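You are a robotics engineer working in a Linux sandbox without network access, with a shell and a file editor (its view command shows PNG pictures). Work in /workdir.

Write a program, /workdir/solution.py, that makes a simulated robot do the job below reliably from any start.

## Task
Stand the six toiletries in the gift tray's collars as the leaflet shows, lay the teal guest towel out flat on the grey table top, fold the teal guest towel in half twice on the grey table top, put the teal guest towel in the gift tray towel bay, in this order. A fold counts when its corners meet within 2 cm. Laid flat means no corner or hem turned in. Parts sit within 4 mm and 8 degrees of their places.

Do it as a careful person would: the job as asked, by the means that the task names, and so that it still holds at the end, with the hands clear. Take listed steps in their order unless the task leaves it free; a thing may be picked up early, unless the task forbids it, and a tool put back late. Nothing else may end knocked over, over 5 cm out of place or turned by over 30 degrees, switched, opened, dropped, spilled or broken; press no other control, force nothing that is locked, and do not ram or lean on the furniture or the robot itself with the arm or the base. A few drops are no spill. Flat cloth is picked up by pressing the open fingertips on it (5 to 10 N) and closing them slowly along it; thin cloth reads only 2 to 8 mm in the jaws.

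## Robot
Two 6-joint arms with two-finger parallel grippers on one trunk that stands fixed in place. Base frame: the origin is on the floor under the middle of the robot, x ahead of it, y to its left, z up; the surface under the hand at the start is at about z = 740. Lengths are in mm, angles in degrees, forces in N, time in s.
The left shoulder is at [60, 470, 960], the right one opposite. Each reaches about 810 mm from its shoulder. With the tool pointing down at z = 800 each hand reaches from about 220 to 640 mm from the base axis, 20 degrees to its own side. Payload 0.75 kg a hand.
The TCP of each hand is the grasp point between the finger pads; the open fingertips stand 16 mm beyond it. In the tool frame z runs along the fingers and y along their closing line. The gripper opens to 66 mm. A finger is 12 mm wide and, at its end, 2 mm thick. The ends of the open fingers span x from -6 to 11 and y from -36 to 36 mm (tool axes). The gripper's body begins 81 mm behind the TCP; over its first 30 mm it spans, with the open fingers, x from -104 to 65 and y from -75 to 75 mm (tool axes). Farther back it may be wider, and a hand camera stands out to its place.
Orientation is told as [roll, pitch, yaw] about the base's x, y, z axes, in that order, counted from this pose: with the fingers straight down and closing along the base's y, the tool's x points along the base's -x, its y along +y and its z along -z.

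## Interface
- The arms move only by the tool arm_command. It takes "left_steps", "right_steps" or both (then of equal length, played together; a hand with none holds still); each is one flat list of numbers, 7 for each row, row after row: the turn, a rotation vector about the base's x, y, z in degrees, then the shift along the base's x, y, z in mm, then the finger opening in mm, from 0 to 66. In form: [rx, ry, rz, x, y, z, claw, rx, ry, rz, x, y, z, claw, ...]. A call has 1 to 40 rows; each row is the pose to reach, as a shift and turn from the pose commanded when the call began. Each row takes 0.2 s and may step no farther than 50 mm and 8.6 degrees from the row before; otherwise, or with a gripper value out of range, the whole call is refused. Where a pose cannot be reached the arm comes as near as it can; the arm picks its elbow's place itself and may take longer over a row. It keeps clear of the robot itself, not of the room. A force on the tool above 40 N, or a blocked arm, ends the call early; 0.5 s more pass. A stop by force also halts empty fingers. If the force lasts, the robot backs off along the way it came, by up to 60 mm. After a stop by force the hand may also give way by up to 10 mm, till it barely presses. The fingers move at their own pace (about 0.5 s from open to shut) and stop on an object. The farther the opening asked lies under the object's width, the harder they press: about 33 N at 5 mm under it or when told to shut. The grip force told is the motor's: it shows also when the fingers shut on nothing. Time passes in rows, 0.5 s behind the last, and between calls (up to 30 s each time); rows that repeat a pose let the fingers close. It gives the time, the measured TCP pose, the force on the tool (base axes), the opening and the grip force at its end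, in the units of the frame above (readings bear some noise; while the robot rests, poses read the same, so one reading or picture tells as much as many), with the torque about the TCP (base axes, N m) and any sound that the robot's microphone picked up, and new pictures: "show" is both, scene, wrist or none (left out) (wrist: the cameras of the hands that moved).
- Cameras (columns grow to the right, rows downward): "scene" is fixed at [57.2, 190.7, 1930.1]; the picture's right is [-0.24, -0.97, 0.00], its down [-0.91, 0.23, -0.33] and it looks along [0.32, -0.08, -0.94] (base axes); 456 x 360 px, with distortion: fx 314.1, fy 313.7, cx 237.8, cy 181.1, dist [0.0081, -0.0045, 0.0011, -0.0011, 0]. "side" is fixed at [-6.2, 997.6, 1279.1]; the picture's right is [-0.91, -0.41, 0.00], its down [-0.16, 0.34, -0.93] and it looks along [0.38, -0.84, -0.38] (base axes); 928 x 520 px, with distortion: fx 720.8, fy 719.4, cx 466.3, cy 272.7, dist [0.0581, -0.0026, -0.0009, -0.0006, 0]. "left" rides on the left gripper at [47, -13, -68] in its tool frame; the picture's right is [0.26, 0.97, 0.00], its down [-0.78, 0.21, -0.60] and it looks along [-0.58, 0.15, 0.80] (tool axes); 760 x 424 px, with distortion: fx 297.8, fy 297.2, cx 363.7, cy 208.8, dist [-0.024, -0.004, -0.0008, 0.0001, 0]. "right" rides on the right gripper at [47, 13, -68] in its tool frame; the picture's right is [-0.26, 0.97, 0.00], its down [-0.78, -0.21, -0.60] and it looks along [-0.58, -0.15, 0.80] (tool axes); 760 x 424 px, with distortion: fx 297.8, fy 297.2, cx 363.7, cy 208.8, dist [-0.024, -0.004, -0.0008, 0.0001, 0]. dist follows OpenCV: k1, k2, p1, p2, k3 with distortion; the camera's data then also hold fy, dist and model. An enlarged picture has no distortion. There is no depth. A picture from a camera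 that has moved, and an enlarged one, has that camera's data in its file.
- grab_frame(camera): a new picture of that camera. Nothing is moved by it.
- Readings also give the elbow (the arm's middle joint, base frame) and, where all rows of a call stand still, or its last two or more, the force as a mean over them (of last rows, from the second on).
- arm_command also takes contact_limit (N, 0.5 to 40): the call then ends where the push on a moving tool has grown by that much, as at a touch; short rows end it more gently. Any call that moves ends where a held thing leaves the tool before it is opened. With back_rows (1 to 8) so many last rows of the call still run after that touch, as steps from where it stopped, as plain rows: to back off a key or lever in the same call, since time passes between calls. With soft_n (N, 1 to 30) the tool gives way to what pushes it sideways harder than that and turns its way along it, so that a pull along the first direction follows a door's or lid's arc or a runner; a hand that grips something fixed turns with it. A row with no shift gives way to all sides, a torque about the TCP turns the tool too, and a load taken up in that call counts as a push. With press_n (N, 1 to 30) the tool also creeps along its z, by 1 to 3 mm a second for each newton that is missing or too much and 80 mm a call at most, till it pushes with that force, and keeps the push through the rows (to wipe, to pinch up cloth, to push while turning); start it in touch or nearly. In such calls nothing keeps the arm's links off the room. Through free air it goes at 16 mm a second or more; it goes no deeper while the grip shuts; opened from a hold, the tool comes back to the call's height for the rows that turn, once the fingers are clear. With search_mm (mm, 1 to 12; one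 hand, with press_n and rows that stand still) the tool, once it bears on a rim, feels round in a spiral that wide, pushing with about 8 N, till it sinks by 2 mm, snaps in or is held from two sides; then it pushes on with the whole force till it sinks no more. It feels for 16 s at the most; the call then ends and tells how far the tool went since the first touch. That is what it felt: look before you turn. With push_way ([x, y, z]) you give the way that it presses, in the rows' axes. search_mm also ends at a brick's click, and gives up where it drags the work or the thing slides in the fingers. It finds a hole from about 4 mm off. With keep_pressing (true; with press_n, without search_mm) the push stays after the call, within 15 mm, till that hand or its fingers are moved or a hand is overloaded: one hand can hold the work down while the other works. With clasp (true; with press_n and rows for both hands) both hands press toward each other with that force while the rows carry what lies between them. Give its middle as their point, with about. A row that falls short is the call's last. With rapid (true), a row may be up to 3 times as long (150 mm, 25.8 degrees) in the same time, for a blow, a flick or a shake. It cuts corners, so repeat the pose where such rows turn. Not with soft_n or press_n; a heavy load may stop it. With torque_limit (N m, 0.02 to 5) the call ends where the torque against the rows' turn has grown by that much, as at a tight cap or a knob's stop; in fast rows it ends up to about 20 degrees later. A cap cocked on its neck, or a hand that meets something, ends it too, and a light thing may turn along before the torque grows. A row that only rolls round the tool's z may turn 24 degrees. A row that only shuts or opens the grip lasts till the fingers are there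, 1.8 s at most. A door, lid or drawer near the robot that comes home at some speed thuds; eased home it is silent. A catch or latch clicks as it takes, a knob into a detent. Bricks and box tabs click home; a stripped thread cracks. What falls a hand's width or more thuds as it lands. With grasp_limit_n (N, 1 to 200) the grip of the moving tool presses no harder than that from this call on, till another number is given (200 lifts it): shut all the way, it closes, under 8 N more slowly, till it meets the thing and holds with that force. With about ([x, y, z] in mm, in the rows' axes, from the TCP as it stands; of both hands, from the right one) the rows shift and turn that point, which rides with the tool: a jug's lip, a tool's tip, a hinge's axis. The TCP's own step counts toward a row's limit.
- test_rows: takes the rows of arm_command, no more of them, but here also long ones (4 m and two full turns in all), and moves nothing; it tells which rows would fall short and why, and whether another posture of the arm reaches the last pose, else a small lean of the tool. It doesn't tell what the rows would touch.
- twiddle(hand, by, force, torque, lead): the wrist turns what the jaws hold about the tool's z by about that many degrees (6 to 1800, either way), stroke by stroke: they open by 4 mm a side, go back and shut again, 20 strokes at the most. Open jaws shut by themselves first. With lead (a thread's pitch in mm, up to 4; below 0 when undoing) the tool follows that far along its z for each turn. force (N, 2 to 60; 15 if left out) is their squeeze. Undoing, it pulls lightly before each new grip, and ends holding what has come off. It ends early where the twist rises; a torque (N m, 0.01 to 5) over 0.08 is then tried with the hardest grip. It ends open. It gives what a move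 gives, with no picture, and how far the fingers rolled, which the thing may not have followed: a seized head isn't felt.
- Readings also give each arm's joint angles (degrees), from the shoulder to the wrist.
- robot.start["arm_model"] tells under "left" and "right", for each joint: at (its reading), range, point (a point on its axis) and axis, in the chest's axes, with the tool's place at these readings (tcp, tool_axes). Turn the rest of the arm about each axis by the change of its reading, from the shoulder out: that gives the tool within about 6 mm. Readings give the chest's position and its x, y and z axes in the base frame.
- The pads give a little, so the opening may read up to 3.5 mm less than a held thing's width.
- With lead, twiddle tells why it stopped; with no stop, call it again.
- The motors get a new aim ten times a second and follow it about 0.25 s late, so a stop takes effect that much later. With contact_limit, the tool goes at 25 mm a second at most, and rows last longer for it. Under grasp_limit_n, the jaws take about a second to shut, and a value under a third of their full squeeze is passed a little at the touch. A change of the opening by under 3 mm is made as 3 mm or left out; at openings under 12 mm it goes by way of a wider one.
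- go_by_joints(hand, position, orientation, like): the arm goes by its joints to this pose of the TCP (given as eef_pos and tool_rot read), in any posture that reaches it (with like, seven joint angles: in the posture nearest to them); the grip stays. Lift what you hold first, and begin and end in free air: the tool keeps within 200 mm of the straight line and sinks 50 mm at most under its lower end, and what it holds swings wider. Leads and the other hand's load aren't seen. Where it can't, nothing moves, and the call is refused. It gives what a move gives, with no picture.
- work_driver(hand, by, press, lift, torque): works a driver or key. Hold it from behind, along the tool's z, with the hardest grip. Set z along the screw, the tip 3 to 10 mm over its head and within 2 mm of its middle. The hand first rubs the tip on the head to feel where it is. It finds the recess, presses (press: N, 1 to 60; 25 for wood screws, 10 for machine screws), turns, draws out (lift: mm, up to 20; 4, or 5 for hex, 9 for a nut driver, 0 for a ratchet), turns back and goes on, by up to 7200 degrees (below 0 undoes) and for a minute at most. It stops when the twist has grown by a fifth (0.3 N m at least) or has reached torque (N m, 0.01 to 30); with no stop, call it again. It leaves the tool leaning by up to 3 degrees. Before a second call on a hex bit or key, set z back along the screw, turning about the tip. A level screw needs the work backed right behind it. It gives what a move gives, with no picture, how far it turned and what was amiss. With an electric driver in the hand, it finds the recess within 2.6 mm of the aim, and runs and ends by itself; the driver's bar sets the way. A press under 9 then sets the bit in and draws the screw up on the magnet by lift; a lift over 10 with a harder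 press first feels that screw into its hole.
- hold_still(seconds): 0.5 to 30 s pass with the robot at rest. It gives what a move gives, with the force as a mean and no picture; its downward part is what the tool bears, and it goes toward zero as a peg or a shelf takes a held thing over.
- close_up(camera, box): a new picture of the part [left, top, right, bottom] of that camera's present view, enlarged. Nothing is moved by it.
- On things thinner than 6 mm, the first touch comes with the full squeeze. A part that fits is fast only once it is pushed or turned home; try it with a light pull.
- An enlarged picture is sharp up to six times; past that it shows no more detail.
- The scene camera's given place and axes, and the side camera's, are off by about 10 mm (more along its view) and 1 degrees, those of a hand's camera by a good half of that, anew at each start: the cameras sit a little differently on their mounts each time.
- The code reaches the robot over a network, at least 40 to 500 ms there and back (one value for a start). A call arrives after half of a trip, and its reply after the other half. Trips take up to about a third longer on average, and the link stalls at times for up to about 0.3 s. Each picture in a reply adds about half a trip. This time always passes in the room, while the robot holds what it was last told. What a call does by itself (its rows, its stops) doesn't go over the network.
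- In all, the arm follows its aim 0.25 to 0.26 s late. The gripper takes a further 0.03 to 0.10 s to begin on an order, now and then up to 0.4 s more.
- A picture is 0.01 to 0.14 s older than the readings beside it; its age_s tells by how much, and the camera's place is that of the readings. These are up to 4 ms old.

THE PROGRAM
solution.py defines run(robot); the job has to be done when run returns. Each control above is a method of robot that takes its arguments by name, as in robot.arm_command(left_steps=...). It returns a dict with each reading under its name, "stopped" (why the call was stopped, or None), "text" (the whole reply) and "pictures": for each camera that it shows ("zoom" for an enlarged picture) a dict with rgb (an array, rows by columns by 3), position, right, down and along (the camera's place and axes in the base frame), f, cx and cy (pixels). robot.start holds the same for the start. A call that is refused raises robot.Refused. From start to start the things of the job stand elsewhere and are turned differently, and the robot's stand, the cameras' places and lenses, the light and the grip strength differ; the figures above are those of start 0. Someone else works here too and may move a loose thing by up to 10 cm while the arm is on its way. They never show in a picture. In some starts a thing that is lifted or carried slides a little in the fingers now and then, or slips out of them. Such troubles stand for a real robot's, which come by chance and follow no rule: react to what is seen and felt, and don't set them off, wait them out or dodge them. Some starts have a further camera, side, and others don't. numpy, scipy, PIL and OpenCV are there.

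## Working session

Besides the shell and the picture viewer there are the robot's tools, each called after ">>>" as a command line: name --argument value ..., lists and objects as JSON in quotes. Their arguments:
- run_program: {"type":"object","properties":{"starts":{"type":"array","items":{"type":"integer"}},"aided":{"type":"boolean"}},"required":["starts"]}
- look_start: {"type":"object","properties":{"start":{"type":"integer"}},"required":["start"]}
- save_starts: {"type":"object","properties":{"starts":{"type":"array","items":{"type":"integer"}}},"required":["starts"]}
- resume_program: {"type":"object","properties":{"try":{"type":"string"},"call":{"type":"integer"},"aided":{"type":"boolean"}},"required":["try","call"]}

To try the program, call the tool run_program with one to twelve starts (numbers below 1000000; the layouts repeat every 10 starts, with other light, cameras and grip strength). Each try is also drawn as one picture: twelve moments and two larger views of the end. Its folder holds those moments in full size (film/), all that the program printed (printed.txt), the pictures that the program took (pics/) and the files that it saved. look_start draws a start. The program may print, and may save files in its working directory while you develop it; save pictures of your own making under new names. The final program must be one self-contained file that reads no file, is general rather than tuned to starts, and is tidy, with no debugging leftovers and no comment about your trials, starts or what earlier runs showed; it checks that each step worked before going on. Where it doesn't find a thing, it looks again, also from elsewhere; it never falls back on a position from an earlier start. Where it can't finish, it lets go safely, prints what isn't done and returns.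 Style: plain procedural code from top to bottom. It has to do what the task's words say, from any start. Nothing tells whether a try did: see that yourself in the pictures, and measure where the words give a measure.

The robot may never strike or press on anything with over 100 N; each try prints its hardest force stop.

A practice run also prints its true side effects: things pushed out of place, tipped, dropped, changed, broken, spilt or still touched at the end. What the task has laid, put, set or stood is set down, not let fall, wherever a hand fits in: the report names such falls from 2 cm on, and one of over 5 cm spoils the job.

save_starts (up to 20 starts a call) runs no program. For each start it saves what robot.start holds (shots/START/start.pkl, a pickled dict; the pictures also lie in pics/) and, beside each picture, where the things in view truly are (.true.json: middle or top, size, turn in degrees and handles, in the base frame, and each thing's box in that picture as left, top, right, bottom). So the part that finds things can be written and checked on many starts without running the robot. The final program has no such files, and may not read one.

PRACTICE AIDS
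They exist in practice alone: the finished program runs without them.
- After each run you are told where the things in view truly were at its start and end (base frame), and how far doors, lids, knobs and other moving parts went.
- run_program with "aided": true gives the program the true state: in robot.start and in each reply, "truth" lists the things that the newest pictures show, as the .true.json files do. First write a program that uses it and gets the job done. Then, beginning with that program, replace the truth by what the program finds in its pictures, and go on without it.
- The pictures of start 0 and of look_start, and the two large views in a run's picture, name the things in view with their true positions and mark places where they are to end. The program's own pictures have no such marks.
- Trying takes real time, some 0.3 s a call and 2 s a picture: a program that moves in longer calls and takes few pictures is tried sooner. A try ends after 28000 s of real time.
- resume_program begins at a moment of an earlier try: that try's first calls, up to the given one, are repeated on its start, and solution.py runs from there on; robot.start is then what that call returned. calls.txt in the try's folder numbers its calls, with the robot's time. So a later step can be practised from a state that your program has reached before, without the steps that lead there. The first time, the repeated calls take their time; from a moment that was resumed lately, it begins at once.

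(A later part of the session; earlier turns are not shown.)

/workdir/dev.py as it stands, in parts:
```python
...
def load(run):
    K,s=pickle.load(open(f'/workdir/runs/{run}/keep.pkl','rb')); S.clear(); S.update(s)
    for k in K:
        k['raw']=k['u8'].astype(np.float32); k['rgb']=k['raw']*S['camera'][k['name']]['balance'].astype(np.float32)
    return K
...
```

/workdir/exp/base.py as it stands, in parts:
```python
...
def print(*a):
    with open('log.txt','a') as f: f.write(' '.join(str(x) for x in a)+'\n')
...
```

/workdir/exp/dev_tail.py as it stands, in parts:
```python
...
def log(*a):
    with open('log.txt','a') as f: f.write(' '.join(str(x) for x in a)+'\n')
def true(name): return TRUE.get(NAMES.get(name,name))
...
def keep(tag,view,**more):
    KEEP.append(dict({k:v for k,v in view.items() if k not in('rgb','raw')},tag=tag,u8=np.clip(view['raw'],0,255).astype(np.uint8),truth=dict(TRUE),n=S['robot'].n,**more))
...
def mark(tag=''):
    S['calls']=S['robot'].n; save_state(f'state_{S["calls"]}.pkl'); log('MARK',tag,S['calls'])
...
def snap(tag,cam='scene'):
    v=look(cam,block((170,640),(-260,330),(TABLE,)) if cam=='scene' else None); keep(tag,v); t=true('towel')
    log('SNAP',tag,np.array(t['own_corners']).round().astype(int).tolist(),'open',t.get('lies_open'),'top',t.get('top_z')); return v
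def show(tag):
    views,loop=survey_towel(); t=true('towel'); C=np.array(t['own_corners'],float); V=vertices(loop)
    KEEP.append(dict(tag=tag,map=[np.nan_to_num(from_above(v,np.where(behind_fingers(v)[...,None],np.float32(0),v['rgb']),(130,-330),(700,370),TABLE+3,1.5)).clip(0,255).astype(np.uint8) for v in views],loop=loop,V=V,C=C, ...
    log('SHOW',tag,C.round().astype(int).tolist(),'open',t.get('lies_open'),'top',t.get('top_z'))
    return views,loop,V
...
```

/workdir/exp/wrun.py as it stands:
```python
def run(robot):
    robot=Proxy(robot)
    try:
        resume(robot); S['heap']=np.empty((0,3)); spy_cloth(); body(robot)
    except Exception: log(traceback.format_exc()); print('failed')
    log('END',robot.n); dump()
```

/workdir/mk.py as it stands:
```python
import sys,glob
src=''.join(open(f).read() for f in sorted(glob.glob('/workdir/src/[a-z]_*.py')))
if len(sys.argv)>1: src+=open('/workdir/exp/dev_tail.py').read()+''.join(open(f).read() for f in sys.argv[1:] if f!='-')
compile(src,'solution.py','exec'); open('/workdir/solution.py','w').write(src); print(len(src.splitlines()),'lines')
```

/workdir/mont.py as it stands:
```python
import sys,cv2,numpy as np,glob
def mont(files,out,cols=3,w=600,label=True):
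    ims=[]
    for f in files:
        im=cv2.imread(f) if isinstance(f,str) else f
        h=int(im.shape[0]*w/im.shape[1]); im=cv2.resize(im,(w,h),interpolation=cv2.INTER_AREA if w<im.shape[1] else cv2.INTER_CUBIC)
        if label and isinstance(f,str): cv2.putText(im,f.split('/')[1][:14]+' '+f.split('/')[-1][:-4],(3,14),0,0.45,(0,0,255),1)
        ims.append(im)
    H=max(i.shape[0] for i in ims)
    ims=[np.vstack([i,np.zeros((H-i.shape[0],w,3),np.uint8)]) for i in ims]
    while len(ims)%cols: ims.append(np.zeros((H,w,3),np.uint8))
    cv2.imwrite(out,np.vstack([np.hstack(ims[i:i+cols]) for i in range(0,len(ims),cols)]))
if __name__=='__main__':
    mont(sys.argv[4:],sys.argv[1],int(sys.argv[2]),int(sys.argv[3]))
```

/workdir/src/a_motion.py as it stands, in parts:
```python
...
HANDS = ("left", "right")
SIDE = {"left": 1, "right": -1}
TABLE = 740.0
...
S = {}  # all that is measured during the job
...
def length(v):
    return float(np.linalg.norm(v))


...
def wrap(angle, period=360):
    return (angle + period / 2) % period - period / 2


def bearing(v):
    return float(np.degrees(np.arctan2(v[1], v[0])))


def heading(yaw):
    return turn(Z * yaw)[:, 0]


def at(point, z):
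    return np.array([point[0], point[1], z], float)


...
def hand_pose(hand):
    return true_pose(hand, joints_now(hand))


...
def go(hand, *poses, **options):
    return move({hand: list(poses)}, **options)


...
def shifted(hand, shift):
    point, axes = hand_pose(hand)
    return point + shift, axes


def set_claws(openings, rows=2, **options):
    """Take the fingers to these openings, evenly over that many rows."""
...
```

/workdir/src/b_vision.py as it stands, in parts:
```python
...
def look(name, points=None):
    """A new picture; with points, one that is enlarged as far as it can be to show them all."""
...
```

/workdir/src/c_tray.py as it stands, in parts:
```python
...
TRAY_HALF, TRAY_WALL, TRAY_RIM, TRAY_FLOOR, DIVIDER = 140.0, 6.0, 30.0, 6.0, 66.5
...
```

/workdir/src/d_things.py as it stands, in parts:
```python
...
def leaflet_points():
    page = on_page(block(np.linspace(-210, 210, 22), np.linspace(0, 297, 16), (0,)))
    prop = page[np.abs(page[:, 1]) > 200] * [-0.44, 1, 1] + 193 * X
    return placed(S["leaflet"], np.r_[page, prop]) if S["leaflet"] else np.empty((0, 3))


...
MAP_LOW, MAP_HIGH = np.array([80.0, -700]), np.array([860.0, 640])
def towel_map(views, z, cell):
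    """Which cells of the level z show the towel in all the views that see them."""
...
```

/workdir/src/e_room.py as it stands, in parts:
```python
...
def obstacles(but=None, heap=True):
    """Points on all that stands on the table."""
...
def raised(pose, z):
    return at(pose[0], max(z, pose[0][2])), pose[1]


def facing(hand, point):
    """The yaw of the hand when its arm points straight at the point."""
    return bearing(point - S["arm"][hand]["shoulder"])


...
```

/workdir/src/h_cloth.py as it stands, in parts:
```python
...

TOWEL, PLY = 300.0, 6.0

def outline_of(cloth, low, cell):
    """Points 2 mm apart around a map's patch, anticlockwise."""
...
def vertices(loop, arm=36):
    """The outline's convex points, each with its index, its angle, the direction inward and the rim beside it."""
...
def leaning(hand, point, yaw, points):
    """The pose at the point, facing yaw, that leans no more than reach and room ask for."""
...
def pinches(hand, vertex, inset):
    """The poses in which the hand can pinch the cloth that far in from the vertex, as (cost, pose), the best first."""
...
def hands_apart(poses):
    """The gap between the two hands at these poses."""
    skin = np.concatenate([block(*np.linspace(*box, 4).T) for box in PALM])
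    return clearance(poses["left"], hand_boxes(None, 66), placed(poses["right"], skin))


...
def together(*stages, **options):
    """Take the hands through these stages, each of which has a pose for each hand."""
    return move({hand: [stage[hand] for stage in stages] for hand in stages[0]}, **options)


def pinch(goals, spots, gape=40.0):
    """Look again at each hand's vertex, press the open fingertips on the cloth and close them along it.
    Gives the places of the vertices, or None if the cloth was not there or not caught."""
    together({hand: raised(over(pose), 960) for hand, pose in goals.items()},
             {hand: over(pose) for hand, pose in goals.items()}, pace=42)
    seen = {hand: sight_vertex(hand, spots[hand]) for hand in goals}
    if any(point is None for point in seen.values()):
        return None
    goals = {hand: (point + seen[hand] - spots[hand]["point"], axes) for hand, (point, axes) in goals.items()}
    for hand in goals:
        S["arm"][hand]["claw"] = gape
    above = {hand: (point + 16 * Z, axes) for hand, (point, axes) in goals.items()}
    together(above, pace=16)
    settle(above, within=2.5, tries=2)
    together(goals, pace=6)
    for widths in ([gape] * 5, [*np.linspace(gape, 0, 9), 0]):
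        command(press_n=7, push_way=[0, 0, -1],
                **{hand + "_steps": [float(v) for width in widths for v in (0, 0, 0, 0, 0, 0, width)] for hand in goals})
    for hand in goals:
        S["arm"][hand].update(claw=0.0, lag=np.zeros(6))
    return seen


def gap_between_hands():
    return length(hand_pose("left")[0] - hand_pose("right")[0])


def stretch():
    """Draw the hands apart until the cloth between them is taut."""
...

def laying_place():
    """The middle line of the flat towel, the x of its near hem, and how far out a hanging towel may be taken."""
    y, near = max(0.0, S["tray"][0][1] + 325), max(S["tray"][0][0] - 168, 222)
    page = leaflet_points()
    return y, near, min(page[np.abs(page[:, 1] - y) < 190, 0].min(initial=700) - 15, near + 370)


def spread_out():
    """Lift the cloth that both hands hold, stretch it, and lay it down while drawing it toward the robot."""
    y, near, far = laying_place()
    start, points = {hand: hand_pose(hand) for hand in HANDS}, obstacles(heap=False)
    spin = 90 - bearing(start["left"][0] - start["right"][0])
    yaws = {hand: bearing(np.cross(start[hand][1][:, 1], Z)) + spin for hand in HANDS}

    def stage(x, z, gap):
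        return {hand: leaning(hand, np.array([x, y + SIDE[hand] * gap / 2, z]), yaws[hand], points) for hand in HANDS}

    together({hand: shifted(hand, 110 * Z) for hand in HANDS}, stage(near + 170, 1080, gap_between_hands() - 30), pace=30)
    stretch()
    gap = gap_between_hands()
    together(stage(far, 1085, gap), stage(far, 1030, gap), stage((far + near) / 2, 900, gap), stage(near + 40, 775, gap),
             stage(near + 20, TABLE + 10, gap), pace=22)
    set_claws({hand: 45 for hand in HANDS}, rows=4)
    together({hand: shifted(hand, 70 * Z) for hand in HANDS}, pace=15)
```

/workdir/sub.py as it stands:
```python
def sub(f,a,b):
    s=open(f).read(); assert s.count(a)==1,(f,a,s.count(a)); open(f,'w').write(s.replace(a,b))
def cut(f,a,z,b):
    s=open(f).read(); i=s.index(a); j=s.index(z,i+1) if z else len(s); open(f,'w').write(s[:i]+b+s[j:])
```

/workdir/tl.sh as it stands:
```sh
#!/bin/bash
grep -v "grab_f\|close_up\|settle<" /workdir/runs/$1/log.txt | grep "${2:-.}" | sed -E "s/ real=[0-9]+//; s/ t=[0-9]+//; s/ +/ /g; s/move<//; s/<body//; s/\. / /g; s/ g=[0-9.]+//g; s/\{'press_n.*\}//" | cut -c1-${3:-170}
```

>>> resume_program --try "016_start8" --call 345 --aided true

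```text
start 8: the program ran to its end; ended at 542 s after 23 calls; force stops 0; side effects: none; picture: runs/018_start8/film.png
truly, at the start (base frame, mm): small shower gel bottle middle [365.0, 186.0, 783.0], turned 171.0 degrees; small bath foam bottle middle [486.0, 189.0, 783.0], turned 138.0 degrees; rose soap carton middle [456.0, 260.0, 775.0], turned -11.0 degrees; body butter jar middle [483.0, 16.0, 760.0], turned 115.0 degrees; lip balm stick middle [462.0, 317.0, 773.0], turned 52.0 degrees; bath oil vial middle [294.0, 125.0, 772.0], turned 94.0 degrees; teal guest towel middle [362.0, -147.0, 764.0], its own corners [[359.0, -67.0, 743.0], [306.0, -154.0, 743.0], [308.0, -286.0, 743.0], [415.0, -75.0, 753.0]], 23% lying open; grey table top top [528.0, -150.0, 740.0], turned 90.0 degrees; gift tray towel bay top [328.0, -460.0, 746.0], turned 90.0 degrees; gift tray middle [363.0, -460.0, 755.0], turned -90.0 degrees; gift set leaflet middle [708.0, -93.0, 873.0], turned -81.0 degrees
truly, at the end (base frame, mm): small shower gel bottle middle [467.0, -349.0, 789.0], turned -171.0 degrees; small bath foam bottle middle [466.0, -388.0, 789.0], turned 167.0 degrees; rose soap carton middle [467.0, -441.0, 781.0], turned -90.0 degrees; body butter jar middle [467.0, -501.0, 766.0], turned 160.0 degrees; lip balm stick middle [466.0, -544.0, 779.0], turned 2.0 degrees; bath oil vial middle [467.0, -576.0, 778.0], turned 110.0 degrees; teal guest towel middle [350.0, -6.0, 744.0], its own corners [[180.0, 147.0, 743.0], [169.0, -145.0, 743.0], [465.0, -163.0, 743.0], [472.0, 134.0, 743.0]], 91% lying open; grey table top top [528.0, -150.0, 740.0], turned 90.0 degrees; gift tray towel bay top [329.0, -461.0, 746.0], turned 90.0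 degrees
```

```bash
cd /workdir; ./tl.sh 018_start8 | head -50; python3 sv.py 3 1500 018_start8
```

```text
resumed /workdir/runs/016_start8/state_345.pkl
#346 stand_off<survey_towel<show l n=4 [ 289.9 340.4 1155.8] F=[ 5.2 -3.4 5.8] o=66.0 r n=4 [ 291.3 -238.9 1149.1] F=[-4.8 -5.3 -5.1] o=66.0 
SHOW before [[451, 229, 744], [503, -63, 745], [248, -132, 769], [318, 123, 751]] open 0.76 top 770.0
4.857901277931441 [(array([438.8, 210.1, 746 ]), -124.32140615874974, np.float64(-1.0)), (array([485.6, -53.5, 746 ]), -7.941857990903612, np.float64(-0.9659258262890683)
#349 together<pinch l n=21 [445.7 229.1 811.1] F=[ 2 -0.9 2.6] o=66.0 r n=21 [459.1 -56.8 809.9] F=[2 0.5 3 ] o=66.0 
 sight left [450.1 226.6 740 ] -> [451.5 225.3 740 ] true [451 229 744.]
 sight right [501.4 -65.8 740 ] -> [511.2 -67 740 ] true [503 -63 745.]
#352 together<pinch l n=4 [439.6 209.4 760.8] F=[-6.6 6.1 2.2] o=40.0 r n=4 [493.4 -54.6 761.2] F=[-10 -11.6 2.9] o=40.0 
#353 together<pinch l n=3 [440.2 208.5 746.3] F=[-6 3.5 3.2] o=40.0 r n=3 [497.5 -53.6 747.8] F=[ -9.3 -10.1 5.1] o=40.0 
#354 pinch l n=5 [442.4 207.1 743.9] F=[-9.3 5.6 12.1] o=40.2 r n=5 [500.2 -51.5 746.6] F=[ -9.7 -10.5 8.8] o=39.8  
#355 pinch l n=10 [447.1 203 744.6] F=[-1.8 1.4 0.9] o=5.5 r n=10 [501.3 -44 747.2] F=[1.5 2.3 1.4] o=5.9  stopped in row 8 (right hand): the held thing left the tool; th
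MARK pinched 355
#356 together<spread_out l n=13 [ 400.2 106.7 1077.1] F=[-12 14.7 -9.9] o=3.2 r n=13 [ 399.2 -104.4 1088.9] F=[5.4 6.3 1.7] o=3.8 
#357 apart<stretch<stretch_<spread_out l n=1 [ 399 110.4 1069.7] F=[ 12.2 -16 8.8] o=3.2 r n=1 [ 399.2 -113.9 1084.5] F=[11.2 14.2 7.9] o=3.8 
#358 apart<stretch<stretch_<spread_out l n=1 [ 397.8 121.3 1070.5] F=[ 13.3 -16 8.8] o=3.2 r n=1 [ 399.6 -124.6 1085.6] F=[12.9 14.3 8.5] o=3.8 
#359 apart<stretch<stretch_<spread_out l n=1 [ 394 125.6 1070.6] F=[ 13.1 -17.3 9 ] o=3.2 r n=1 [ 395.3 -128.5 1085.5] F=[12.8 16.7 7.6] o=3.8 
#360 apart<stretch<stretch_<spread_out l n=1 [ 387.9 127.7 1071 ] F=[ 12.2 -21.2 8.2] o=3.4 r n=1 [ 390 -131 1084.8] F=[12.8 20.8 5.8] o=3.8 
#361 apart<stretch<stretch_<spread_out l n=1 [ 391.7 125.3 1078.7] F=[-11.8 10.1 -9.1] o=3.2 r n=1 [ 393.8 -128.7 1093.9] F=[-9.9 -9 -9.7] o=3.8 
 taut 254 [[407, 140, 1087], [397, -139, 1089], [331, -170, 789], [345, 114, 756]]
#363 together<spread_out l n=34 [242.4 126.9 754.5] F=[-5.8 0 2.5] o=3.4 r n=34 [ 240 -129.1 755.2] F=[2.3 5.9 3.6] o=3.8 
#364 set_claws<spread_out l n=4 [246.1 133.6 752.7] F=[-1.5 1.9 4.1] o=44.9 r n=4 [ 238.3 -136.6 750.6] F=[1.5 2.4 1.3] o=44.8 
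#365 together<spread_out l n=5 [244.6 137.2 819.3] F=[-0.8 1.4 -5.8] o=45.2 r n=5 [ 238.9 -135 820.8] F=[-0.7 0.2 -4.7] o=44.8 
#366 stand_off<survey_towel<show l n=21 [ 292 334.3 1153.6] F=[-0.4 -0.9 -6 ] o=66.0 r n=21 [ 298.3 -236.5 1150.2] F=[-7.4 -4.3 -6.9] o=65.8 
SHOW laid [[180, 147, 743], [169, -145, 743], [465, -163, 743], [472, 134, 743]] open 0.91 top 757.0
MARK laid 368
END 368
```

View /workdir/v/a.png

```text
read_image /workdir/v/a.png failed: ret.returncode=1, ret.stderr=b'convert: the picture is 4500x2440 pixels; each side may be at most 4096\n'
```

```bash
cd /workdir; python3 sv.py 2 600 018_start8; grep "#355" runs/018_start8/log.txt
```

```text
#355 t=517 real=33 pinch<body l n=10 [447.1 203.  744.6] F=[-1.8  1.4  0.9] o=5.5 g=3.7 r n=10 [501.3 -44.  747.2] F=[1.5 2.3 1.4] o=5.9 g=3.0 {'press_n': 7, 'push_way': [0, 0, -1]} stopped in row 8 (right hand): the held thing left the tool; the commanded pose is now the measured one  
```

View /workdir/v/a.png

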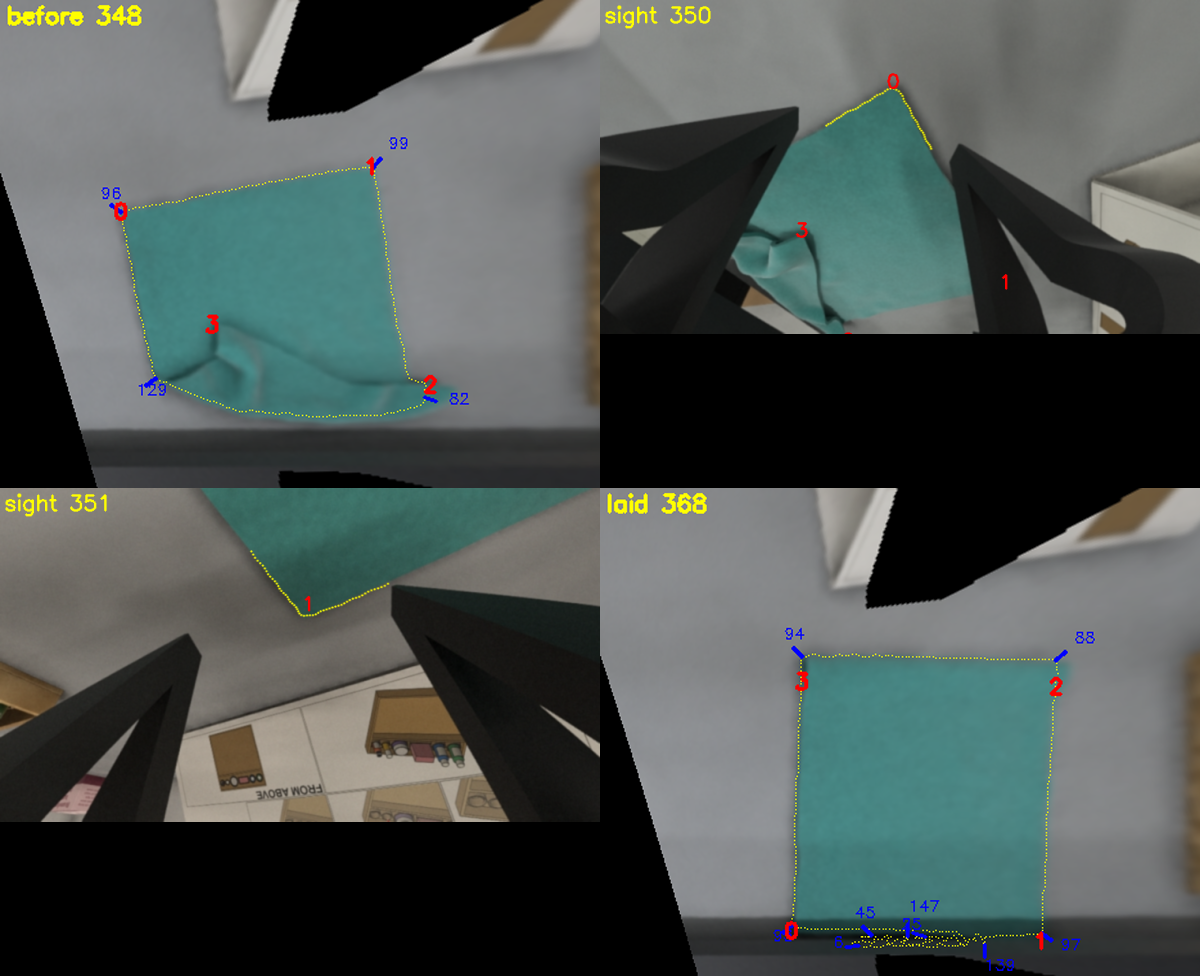

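```bash
cd /workdir; python3 - <<'E'
import pickle,json,glob
K,s=pickle.load(open('runs/018_start8/keep.pkl','rb'))
for k in K:
    if 'truth' in k: print(k['truth'].get('teal guest towel'))
for n in range(10):
    f=sorted(glob.glob(f'shots/{n}/pics/*scene*.true.json'))[0]
    t=json.load(open(f)); t=t if isinstance(t,list) else t.get('things',t)
    print([x for x in t if 'towel' in x['name'] and 'teal' in x['name']])
E
grep -h "SHOW\|SNAP" runs/01[5-6]*/log.txt
```

```text
{'name': 'teal guest towel', 'centre': [325.0, 47.0, 746.0], 'corners': [[253.0, 185.0, 754.0], [226.0, -127.0, 756.0], [503.0, -63.0, 745.0], [451.0, 229.0, 744.0]], 'top_z': 770.0, 'own_corners': [[451.0, 229.0, 744.0], [503.0, -63.0, 745.0], [248.0, -132.0, 769.0], [318.0, 123.0, 751.0]], 'lies_open': 0.76}
{'name': 'teal guest towel', 'centre': [325.0, 47.0, 746.0], 'corners': [[253.0, 185.0, 754.0], [226.0, -127.0, 756.0], [503.0, -63.0, 745.0], [451.0, 229.0, 744.0]], 'top_z': 770.0, 'own_corners': [[451.0, 229.0, 744.0], [503.0, -63.0, 745.0], [248.0, -132.0, 769.0], [318.0, 123.0, 751.0]], 'lies_open': 0.76}
[{'name': 'teal guest towel', 'centre': [350.0, -66.0, 762.0], 'corners': [[292.0, -217.0, 749.0], [304.0, -212.0, 743.0], [446.0, 4.0, 743.0], [312.0, 41.0, 758.0]], 'top_z': 799.0, 'own_corners': [[333.0, 12.0, 743.0], [299.0, -99.0, 747.0], [292.0, -217.0, 749.0], [383.0, 17.0, 746.0]], 'lies_open': 0.25, 'box': [264, 175, 332, 216]}]
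[{'name': 'teal guest towel', 'centre': [494.0, 59.0, 763.0], 'corners': [[490.0, -74.0, 743.0], [499.0, -85.0, 743.0], [569.0, 147.0, 748.0], [442.0, 159.0, 758.0]], 'top_z': 807.0, 'own_corners': [[453.0, 135.0, 743.0], [442.0, 30.0, 743.0], [499.0, -85.0, 743.0], [501.0, 133.0, 751.0]], 'lies_open': 0.22, 'box': [145, 194, 238, 257]}]
[{'name': 'teal guest towel', 'centre': [466.0, -22.0, 765.0], 'corners': [[368.0, -99.0, 743.0], [477.0, -119.0, 757.0], [553.0, 25.0, 751.0], [398.0, 113.0, 743.0]], 'top_z': 815.0, 'own_corners': [[398.0, 113.0, 743.0], [397.0, -35.0, 744.0], [368.0, -99.0, 743.0], [525.0, 56.0, 766.0]], 'lies_open': 0.25, 'box': [206, 174, 296, 240]}]
[{'name': 'teal guest towel', 'centre': [413.0, 78.0, 764.0], 'corners': [[336.0, -48.0, 745.0], [437.0, -7.0, 762.0], [514.0, 129.0, 743.0], [380.0, 175.0, 743.0]], 'top_z': 815.0, 'own_corners': [[409.0, 170.0, 743.0], [353.0, 70.0, 743.0], [336.0, -48.0, 745.0], [441.0, 131.0, 785.0]], 'lies_open': 0.23, 'box': [236, 165, 311, 217]}]
[{'name': 'teal guest towel', 'centre': [437.0, -62.0, 763.0], 'corners': [[354.0, -191.0, 746.0], [362.0, -191.0, 758.0], [541.0, -21.0, 757.0], [420.0, 58.0, 769.0]], 'top_z': 807.0, 'own_corners': [[453.0, 15.0, 743.0], [384.0, -62.0, 743.0], [354.0, -191.0, 746.0], [492.0, 0.0, 776.0]], 'lies_open': 0.23, 'box': [184, 121, 270, 176]}]
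[{'name': 'teal guest towel', 'centre': [426.0, 37.0, 763.0], 'corners': [[350.0, -80.0, 743.0], [452.0, -47.0, 762.0], [524.0, 88.0, 754.0], [395.0, 147.0, 743.0]], 'top_z': 809.0, 'own_corners': [[430.0, 118.0, 743.0], [364.0, 31.0, 743.0], [350.0, -80.0, 743.0], [460.0, 94.0, 767.0]], 'lies_open': 0.24, 'box': [183, 205, 280, 268]}]
[{'name': 'teal guest towel', 'centre': [467.0, 1.0, 763.0], 'corners': [[460.0, -124.0, 743.0], [480.0, -146.0, 744.0], [541.0, 88.0, 743.0], [416.0, 104.0, 765.0]], 'top_z': 806.0, 'own_corners': [[428.0, 80.0, 743.0], [416.0, -29.0, 743.0], [480.0, -146.0, 744.0], [485.0, 84.0, 751.0]], 'lies_open': 0.22, 'box': [203, 138, 263, 209]}]
[{'name': 'teal guest towel', 'centre': [491.0, 12.0, 763.0], 'corners': [[422.0, -125.0, 748.0], [523.0, -72.0, 763.0], [593.0, 67.0, 757.0], [472.0, 123.0, 759.0]], 'top_z': 804.0, 'own_corners': [[491.0, 92.0, 743.0], [435.0, 4.0, 743.0], [422.0, -125.0, 748.0], [542.0, 89.0, 748.0]], 'lies_open': 0.23, 'box': [217, 171, 300, 225]}]
[{'name': 'teal guest towel', 'centre': [362.0, -147.0, 764.0], 'corners': [[308.0, -286.0, 743.0], [334.0, -281.0, 756.0], [467.0, -94.0, 754.0], [338.0, -36.0, 766.0]], 'top_z': 812.0, 'own_corners': [[359.0, -67.0, 743.0], [306.0, -154.0, 743.0], [308.0, -286.0, 743.0], [415.0, -75.0, 753.0]], 'lies_open': 0.23, 'box': [214, 131, 263, 197]}]
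[{'name': 'teal guest towel', 'centre': [510.0, -163.0, 763.0], 'corners': [[457.0, -306.0, 749.0], [457.0, -306.0, 749.0], [608.0, -97.0, 751.0], [482.0, -52.0, 766.0]], 'top_z': 807.0, 'own_corners': [[491.0, -81.0, 743.0], [454.0, -178.0, 743.0], [457.0, -306.0, 749.0], [539.0, -93.0, 750.0]], 'lies_open': 0.23, 'box': [195, 215, 286, 277]}]
SNAP start [[359, -67, 743], [306, -154, 743], [308, -286, 743], [415, -75, 753]] open 0.23 top 812.0
SNAP hang [[387, 68, 770], [333, 62, 897], [359, -39, 1164], [320, -59, 937]] open 0.14 top 1191.0
SNAP laid [[348, 140, 757], [305, 26, 743], [371, -257, 750], [397, -50, 743]] open 0.42 top 786.0
SHOW kite [[348, 140, 757], [305, 26, 743], [371, -257, 750], [397, -50, 743]] open 0.42 top 786.0
SNAP hang [[416, 150, 829], [400, -84, 825], [417, -139, 1097], [457, 112, 1000]] open 0.14 top 1116.0
SHOW laid [[451, 229, 744], [503, -63, 745], [248, -132, 769], [318, 123, 751]] open 0.76 top 770.0
```

View /workdir/runs/018_start8/film.png

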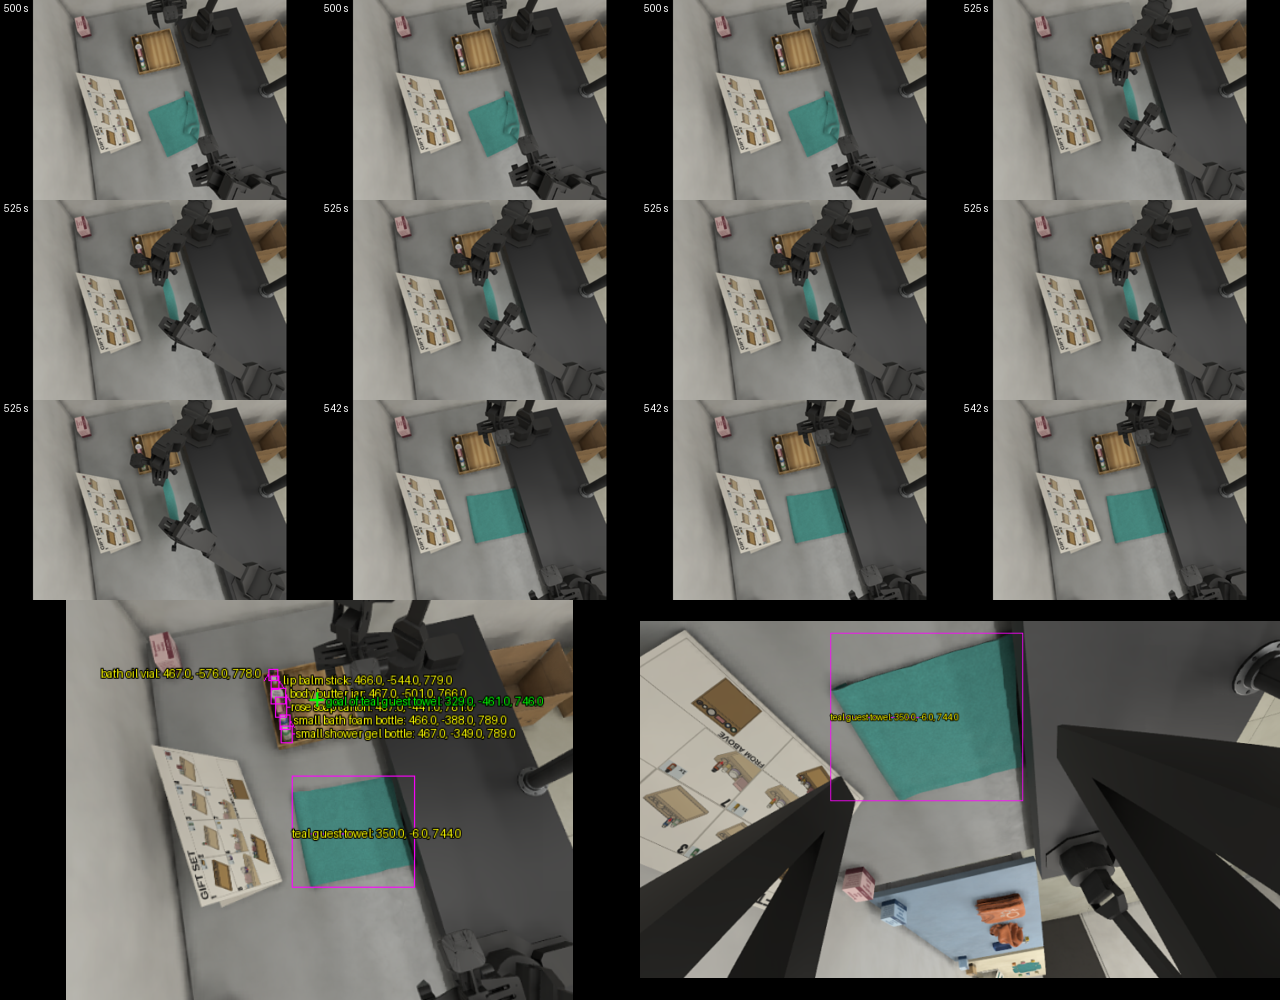

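```bash
cd /workdir; python3 - <<'E'
import json,glob,numpy as np,cv2
ims=[]
for n in range(10):
    f=sorted(glob.glob(f'shots/{n}/pics/*scene*.true.json'))[0]
    t=json.load(open(f)); t=t if isinstance(t,list) else t.get('things',t)
    d={x['name']:x for x in t}
    L=d['gift set leaflet']; a=np.radians(L['yaw']+90); c=np.array(L['centre'][:2]); u=np.array([np.cos(a),np.sin(a)]); w=np.array([-u[1],u[0]])
    foot=c-96.5*u
    print(n,'tray',d['gift tray']['centre'][:2],'edge',d['gift tray']['centre'][0]-185,'yaw',L['yaw']+90,'foot',(foot-210*w).round(),(foot+210*w).round(),[k for k in d if not any(s in k for s in('bottle','vial','jar','stick','carton','tray','towel','leaflet','table'))])
    ims.append(cv2.resize(cv2.imread(f.replace('.true.json','.png')),(380,300)))
cv2.imwrite('v/a.png',np.vstack([np.hstack(ims[:5]),np.hstack(ims[5:])]))
E
cat dev.py | head -40; cat src/g_items.py | grep -n "^def "
```

```text
0 tray [363.0, -410.0] edge 178.0 yaw -6.0 foot [ 547. -339.] [591.  79.] ['folded orange t-shirt']
import pickle,types,sys,glob,time
exec(''.join(open(f).read() for f in sorted(glob.glob('/workdir/src/[a-y]_*.py'))))
np.set_printoptions(suppress=True,linewidth=200,precision=2)
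def tr(r,name):
    for t in r.get('truth') or []:
        if t['name']==name: return t
def boot(start):
    rb=types.SimpleNamespace(start=start); set_up_arms(rb); set_up_cameras(rb); return rb
def draw(view,sets,k=1):
    im=np.clip(view['rgb'],0,255).astype(np.uint8)[...,::-1].copy()
    if k!=1: im=cv2.resize(im,None,fx=k,fy=k,interpolation=cv2.INTER_CUBIC)
    for P,c in sets:
        if len(P)==0: continue
        for u in (project(view,P)+.5)*k-.5:
            if np.abs(u).max()<5000: cv2.circle(im,(int(u[0]*16),int(u[1]*16)),12,c,-1,cv2.LINE_AA,4)
    return im
from mont import mont
NAMES={'bath foam':'small bath foam bottle','soap':'rose soap carton','shower gel':'small shower gel bottle','bath oil':'bath oil vial','lip balm':'lip balm stick','body butter':'body butter jar','towel':'teal guest towel','tray':'gift tray','leaflet':'gift set leaflet'}
def load(run):
    K,s=pickle.load(open(f'/workdir/runs/{run}/keep.pkl','rb')); S.clear(); S.update(s)
    for k in K:
        k['raw']=k['u8'].astype(np.float32); k['rgb']=k['raw']*S['camera'][k['name']]['balance'].astype(np.float32)
    return K
import json
def state(run):
    S.clear(); S.update(pickle.load(open(f'/workdir/runs/{run}/state.pkl','rb')))
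def pic(run,f,name=None,op=None):
    p=json.load(open(f'/workdir/runs/{run}/pics/{f}.json')); p['rgb']=cv2.imread(f'/workdir/runs/{run}/pics/{f}.png')[...,::-1].copy()
    v=view_of(name or f.split('_')[1],p)
    if op is not None: v['opening']=op
    return v
9:def span(name, pose, axes):
14:def gape(name, pose, axes):
18:def hover(name, pose, hand_at):
25:def reach_cost(hand, name, pose, hand_at, points):
39:def by_towel(name, pose):
43:def grasps(hand, name, pose):
68:def around(name, pose, margin):
73:def hidden_by_items(view, but):
83:def examine(hand, name):
100:def feel_grip(hand, view):
111:def still_holding(hand):
123:def upright(pose):
127:def squared(name, grip):
135:def approach(hand, name):
156:def pick(hand, name):
184:def let_go(hand):
193:def carry(hand, item_goal):
199:def free_spots(name, radius):
210:def set_down(hand):
243:def collar_pose(name, height=0.0):
248:def follow_tray(view, doubt, firmly=False):
264:def regain_tray():
280:def sight_collar(hand):
299:def lower_into_collar(hand, aside):
320:def insert(hand):
347:def seated(view, name):
358:def check_collars(names):
380:def search_item(name):
391:def pack(name):Traceback (most recent call last):
  File "<stdin>", line 7, in <module>
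KeyError: 'gift set leaflet'
```

View /workdir/v/a.png

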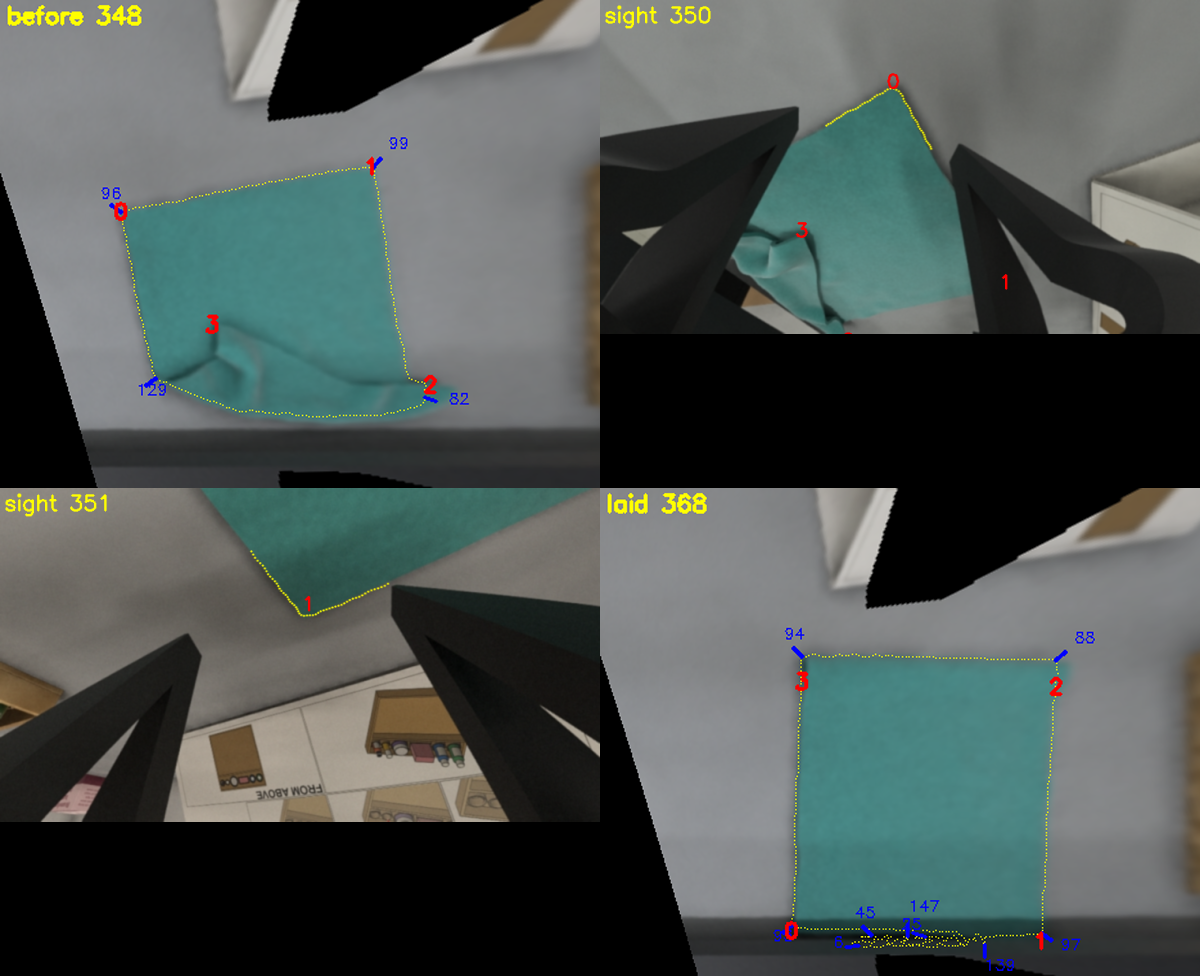

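```bash
cd /workdir; python3 - <<'E'
import json,glob,numpy as np,cv2
ims=[]
for n in range(10):
    d={}
    for f in glob.glob(f'shots/{n}/pics/*.true.json')+glob.glob(f'shots/{n+10}/pics/*.true.json'):
        t=json.load(open(f)); t=t if isinstance(t,list) else t.get('things',t)
        d.update({x['name']:x for x in t})
    ims.append(cv2.resize(cv2.imread(sorted(glob.glob(f'shots/{n}/pics/*scene.png'))[0]),(300,237)))
    if 'gift set leaflet' not in d: print(n); continue
    L=d['gift set leaflet']; a=np.radians(L['yaw']+90); c=np.array(L['centre'][:2]); u=np.array([np.cos(a),np.sin(a)]); w=np.array([-u[1],u[0]])
    foot=c-96.5*u
    print(n,'tray',d['gift tray']['centre'][:2],'edge',d['gift tray']['centre'][0]-185,'yaw',L['yaw']+90,'foot',(foot-210*w).round(),(foot+210*w).round())
cv2.imwrite('v/a.png',np.vstack([np.hstack(ims[:5]),np.hstack(ims[5:])]))
E
```

```text
0 tray [363.0, -410.0] edge 178.0 yaw -6.0 foot [ 547. -338.] [591.  80.]
1 tray [413.0, -260.0] edge 228.0 yaw -10.0 foot [ 583. -193.] [656. 221.]
2 tray [363.0, -410.0] edge 178.0 yaw -3.0 foot [ 636. -405.] [658.  15.]
3
4 tray [363.0, -410.0] edge 178.0 yaw -2.0 foot [ 526. -407.] [541.  13.]
5 tray [363.0, -310.0] edge 178.0 yaw 4.0 foot [ 550. -310.] [521. 109.]
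6
7 tray [413.0, -360.0] edge 228.0 yaw 13.0 foot [ 700. -253.] [606. 156.]
8 tray [363.0, -460.0] edge 178.0 yaw 9.0 foot [ 646. -316.] [580.  99.]
9
```

```bash
cd /workdir; python3 - <<'E'
from sub import *
f='src/h_cloth.py'
s=open(f).read()
s=s[:s.index('def laying_place')]+'''def laying_place():
    """The middle line of the flat towel, the x of its near hem, and how far out a hanging towel may be taken."""
    y, edge, page = max(100.0, S["tray"][0][1] + 350), S["tray"][0][0] - TRAY_HALF - 45, leaflet_points()
    far = min(page[np.abs(page[:, 1] - y) < 200, 0].min(initial=700) - 12, edge + 390)
    return y, max(edge + 15, min(215, far - 315)), far


def abreast(x, y, z, gap, yaws):
    """Poses of both hands, that far apart on either side of the point."""
    points = obstacles(heap=False)
    return {hand: leaning(hand, np.array([x, y + SIDE[hand] * gap / 2, z]), yaws[hand], points) for hand in HANDS}


def hang_up():
    """Lift the cloth that both hands hold and stretch it. Gives the yaws of the hands."""
    y, near, _ = laying_place()
    start = {hand: hand_pose(hand) for hand in HANDS}
    spin = 90 - bearing(start["left"][0] - start["right"][0])
    yaws = {hand: np.clip(wrap(bearing(np.cross(start[hand][1][:, 1], Z)) - facing(hand, start[hand][0])) + spin
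                          + facing(hand, start[hand][0]), -140 - SIDE[hand] * 20, 140 - SIDE[hand] * 20) for hand in HANDS}
    together({hand: shifted(hand, 110 * Z) for hand in HANDS},
             abreast(near + 170, y, 1130, max(190, gap_between_hands() - 30), yaws), pace=30)
    stretch()
    return yaws


def draw_down(y, drop, yaws):
    """Lay the hanging cloth, drop mm long, on the table while drawing it toward the robot."""
    _, near, far = laying_place()
    gap, top = gap_between_hands(), TABLE + drop
    together(abreast(far, y, 1130, gap, yaws), abreast(far, y, top + 20, gap, yaws), pace=22, rest=4)
    together(abreast(far - 70, y, top - 25, gap, yaws), abreast(near + 60, y, 790, gap, yaws),
             abreast(near + 18, y, TABLE + 12, gap, yaws), pace=34)


def release(hands):
    set_claws({hand: 45 for hand in hands}, rows=4)
    together({hand: shifted(hand, 70 * Z) for hand in hands}, pace=15)


def vertex_near(hand, place):
    """The corner of the towel that the hand's camera finds nearest to the place."""
    S["arm"][hand]["claw"] = 66.0
    point = at(place - 60 * heading(facing(hand, place)), 900)
    go(hand, raised(hand_pose(hand), 900), leaning(hand, point, facing(hand, place), obstacles(heap=False)), pace=42)
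    cloth = towel_map([look(hand)], TABLE + PLY / 2, 2.0)
    corners = [v for v in vertices(outline_of(cloth, MAP_LOW, 2.0)) if v["angle"] < 125] if cloth.sum() > 500 else []
    return min(corners, key=lambda v: length(v["point"] - place), default=None)


def change_hems(yaws):
    """Both hands hold a short hem: lay it down, and take the left hand to the other end of the right long hem."""
    y, gap = 200, gap_between_hands()
    draw_down(y, TOWEL[1], yaws)
    release(["left"])
    go("right", shifted("right", np.array([10, -50, 25])), pace=20)
    corner = vertex_near("left", np.array([laying_place()[2], y - TOWEL[0] / 2, TABLE]))
    options = [pose for _, pose in pinches("left", corner, 20) if hands_apart(dict(left=pose, right=hand_pose("right"))) > 20]
    return pinch(dict(left=options[0]), dict(left=corner))
'''
s=s.replace('TOWEL, PLY = 300.0, 6.0','TOWEL, PLY = (300.0, 360.0), 6.0')
s=s.replace('''    for hand in goals:
        S["arm"][hand].update(claw=0.0, lag=np.zeros(6))
    return seen''','''    set_claws({hand: 0 for hand in goals})
    for hand in goals:
        S["arm"][hand]["lag"] = np.zeros(6)
    return seen''')
open(f,'w').write(s)
E
grep -n "TRAY_HALF" src/c_tray.py | head -3
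cat > exp/w3.py <<'E'
CLOSE=True
def body(robot):
    set_claws({h:0 for h in HANDS})
    yaws=hang_up(); log('yaws',yaws); change_hems(yaws); snap('changed'); mark('changed')
    yaws=hang_up(); log('yaws',yaws); mark('hung')
    draw_down(laying_place()[0],TOWEL[0],yaws); snap('down'); release(HANDS); show('laid'); mark('laid')
E
python3 mk.py exp/w3.py exp/wrun.py
```

```text
6:TRAY_HALF, TRAY_WALL, TRAY_RIM, TRAY_FLOOR, DIVIDER = 140.0, 6.0, 30.0, 6.0, 66.5
14:    half = TRAY_HALF + margin
41:    inside, half_wall = TRAY_HALF - TRAY_WALL, TRAY_WALL / 2
1877 lines
```

>>> resume_program --try "018_start8" --call 355 --aided true

```text
start 8: the program ran to its end; ended at 547 s after 15 calls; force stops 0; side effects: guest towel is still touched; picture: runs/019_start8/film.png
truly, at the start (base frame, mm): small shower gel bottle middle [365.0, 186.0, 783.0], turned 171.0 degrees; small bath foam bottle middle [486.0, 189.0, 783.0], turned 138.0 degrees; rose soap carton middle [456.0, 260.0, 775.0], turned -11.0 degrees; body butter jar middle [483.0, 16.0, 760.0], turned 115.0 degrees; lip balm stick middle [462.0, 317.0, 773.0], turned 52.0 degrees; bath oil vial middle [294.0, 125.0, 772.0], turned 94.0 degrees; teal guest towel middle [362.0, -147.0, 764.0], its own corners [[359.0, -67.0, 743.0], [306.0, -154.0, 743.0], [308.0, -286.0, 743.0], [415.0, -75.0, 753.0]], 23% lying open; grey table top top [528.0, -150.0, 740.0], turned 90.0 degrees; gift tray towel bay top [328.0, -460.0, 746.0], turned 90.0 degrees; gift tray middle [363.0, -460.0, 755.0], turned -90.0 degrees; gift set leaflet middle [708.0, -93.0, 873.0], turned -81.0 degrees
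truly, at the end (base frame, mm): small shower gel bottle middle [467.0, -349.0, 789.0], turned -171.0 degrees; small bath foam bottle middle [466.0, -388.0, 789.0], turned 167.0 degrees; rose soap carton middle [467.0, -441.0, 781.0], turned -90.0 degrees; body butter jar middle [467.0, -501.0, 766.0], turned 160.0 degrees; lip balm stick middle [466.0, -544.0, 779.0], turned 2.0 degrees; bath oil vial middle [467.0, -576.0, 778.0], turned 110.0 degrees; teal guest towel middle [325.0, 154.0, 747.0], its own corners [[225.0, 276.0, 751.0], [241.0, -4.0, 768.0], [449.0, 23.0, 743.0], [414.0, 317.0, 743.0]], 77% lying open; grey table top top [528.0, -150.0, 740.0], turned 90.0 degrees; gift tray towel bay top [329.0, -461.0, 746.0], turned 90.0 degrees; gift set leaflet middle [708.0, -93.0, 873.0], turned -81.0 degrees
failed
```

```bash
cd /workdir; ./tl.sh 019_start8 . 200| tail -32; ls runs/019_start8/pics
```

```text
resumed /workdir/runs/018_start8/state_355.pkl
#356 set_claws l n=2 [447.3 202 745.2] F=[-0.5 -0.1 -0.3] o=3.4 r n=2 [501.2 -43 747.9] F=[ 2.6 3.6 -0.1] o=3.8 
#357 together<hang_up l n=14 [ 391 207.9 1128 ] F=[-10.2 9.6 -8.8] o=3.2 r n=14 [ 391 -5 1126.8] F=[ 1.3 0 -4.4] o=3.8 
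#358 apart<stretch<stretch_<hang_up l n=1 [ 392.2 211.3 1123.8] F=[ 10.8 -12.2 8.3] o=3.2 r n=1 [ 385.7 -10.7 1133.5] F=[ 8.9 13.6 8.1] o=3.8 
#359 apart<stretch<stretch_<hang_up l n=1 [ 392.4 221.6 1125.3] F=[11.5 -9.8 9.9] o=3.2 r n=1 [ 386.8 -21.5 1133.7] F=[ 8 13.8 7.9] o=3.8 
#360 apart<stretch<stretch_<hang_up l n=1 [ 389.7 227.3 1125.1] F=[ 11.4 -12.5 8.1] o=3.2 r n=1 [ 383.2 -27 1133.3] F=[ 9.7 14.9 7 ] o=3.8 
#361 apart<stretch<stretch_<hang_up l n=1 [ 385.5 227.8 1125.3] F=[ 10.7 -16 8.1] o=3.4 r n=1 [ 377.2 -30.8 1132.9] F=[ 8.1 20.3 6.4] o=3.8 
#362 apart<stretch<stretch_<hang_up l n=1 [ 387.3 225.8 1129.1] F=[-9.8 6.1 -9.7] o=3.2 r n=1 [ 381.6 -28.8 1141.3] F=[-6.3 -9.2 -7.8] o=3.8 
 taut 255 [[403, 241, 1137], [386, -36, 1133], [325, -67, 831], [337, 219, 808]]
yaws {'left': np.float64(-136.6760155607611), 'right': np.float64(-19.912678093772072)}
#364 together<draw_down<change_hems l n=15 [ 424.3 243.5 1127.3] F=[-11.9 4.6 -9.7] o=3.2 r n=15 [ 413.2 -11 1134.8] F=[-4.6 -2.3 -3.1] o=3.8 ['right hand out of reach, approached as far as the arm ca
#365 together<draw_down<change_hems l n=19 [238.1 325.5 757.4] F=[-6.2 -6.1 2.4] o=3.2 r n=19 [227.8 68.4 757.9] F=[ 4.2 15.9 -1.7] o=3.8 
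#366 set_claws<release<change_hems l n=4 [240.7 332.9 756.3] F=[ 0.7 -0.4 2.8] o=45.4 
#367 together<release<change_hems l n=5 [237.8 334.3 825.2] F=[-0.9 1.2 -5.7] o=45.4 
#368 change_hems r n=3 [241 9.2 772.4] F=[ 2.6 13.5 -4.4] o=3.7 
#369 vertex_near<change_hems l n=19 [524 87.7 886.6] F=[-15.8 14.8 -2.6] o=66.0 
Traceback (most recent call last):
 File "solution.py", line 1875, in run
 resume(robot); S['heap']=np.empty((0,3)); spy_cloth(); body(robot)
 ~~~~^^^^^^^
 File "solution.py", line 1869, in body
 yaws=hang_up(); log('yaws',yaws); change_hems(yaws); snap('changed'); mark('changed')
 ~~~~~~~~~~~^^^^^^
 File "solution.py", line 1763, in change_hems
 options = [pose for _, pose in pinches("left", corner, 20) if hands_apart(dict(left=pose, right=hand_pose("right"))) > 20]
 ~~~~~~~^^^^^^^^^^^^^^^^^^^^
 File "solution.py", line 1630, in pinches
 point, points, found = at(vertex["point"] + inset * vertex["inward"], TABLE + PLY), obstacles(heap=False), []
 ~~~~~~^^^^^^^^^
TypeError: 'NoneType' object is not subscriptable
END 370
413_scene.json
413_scene.png
420_left.json
420_left.png
```

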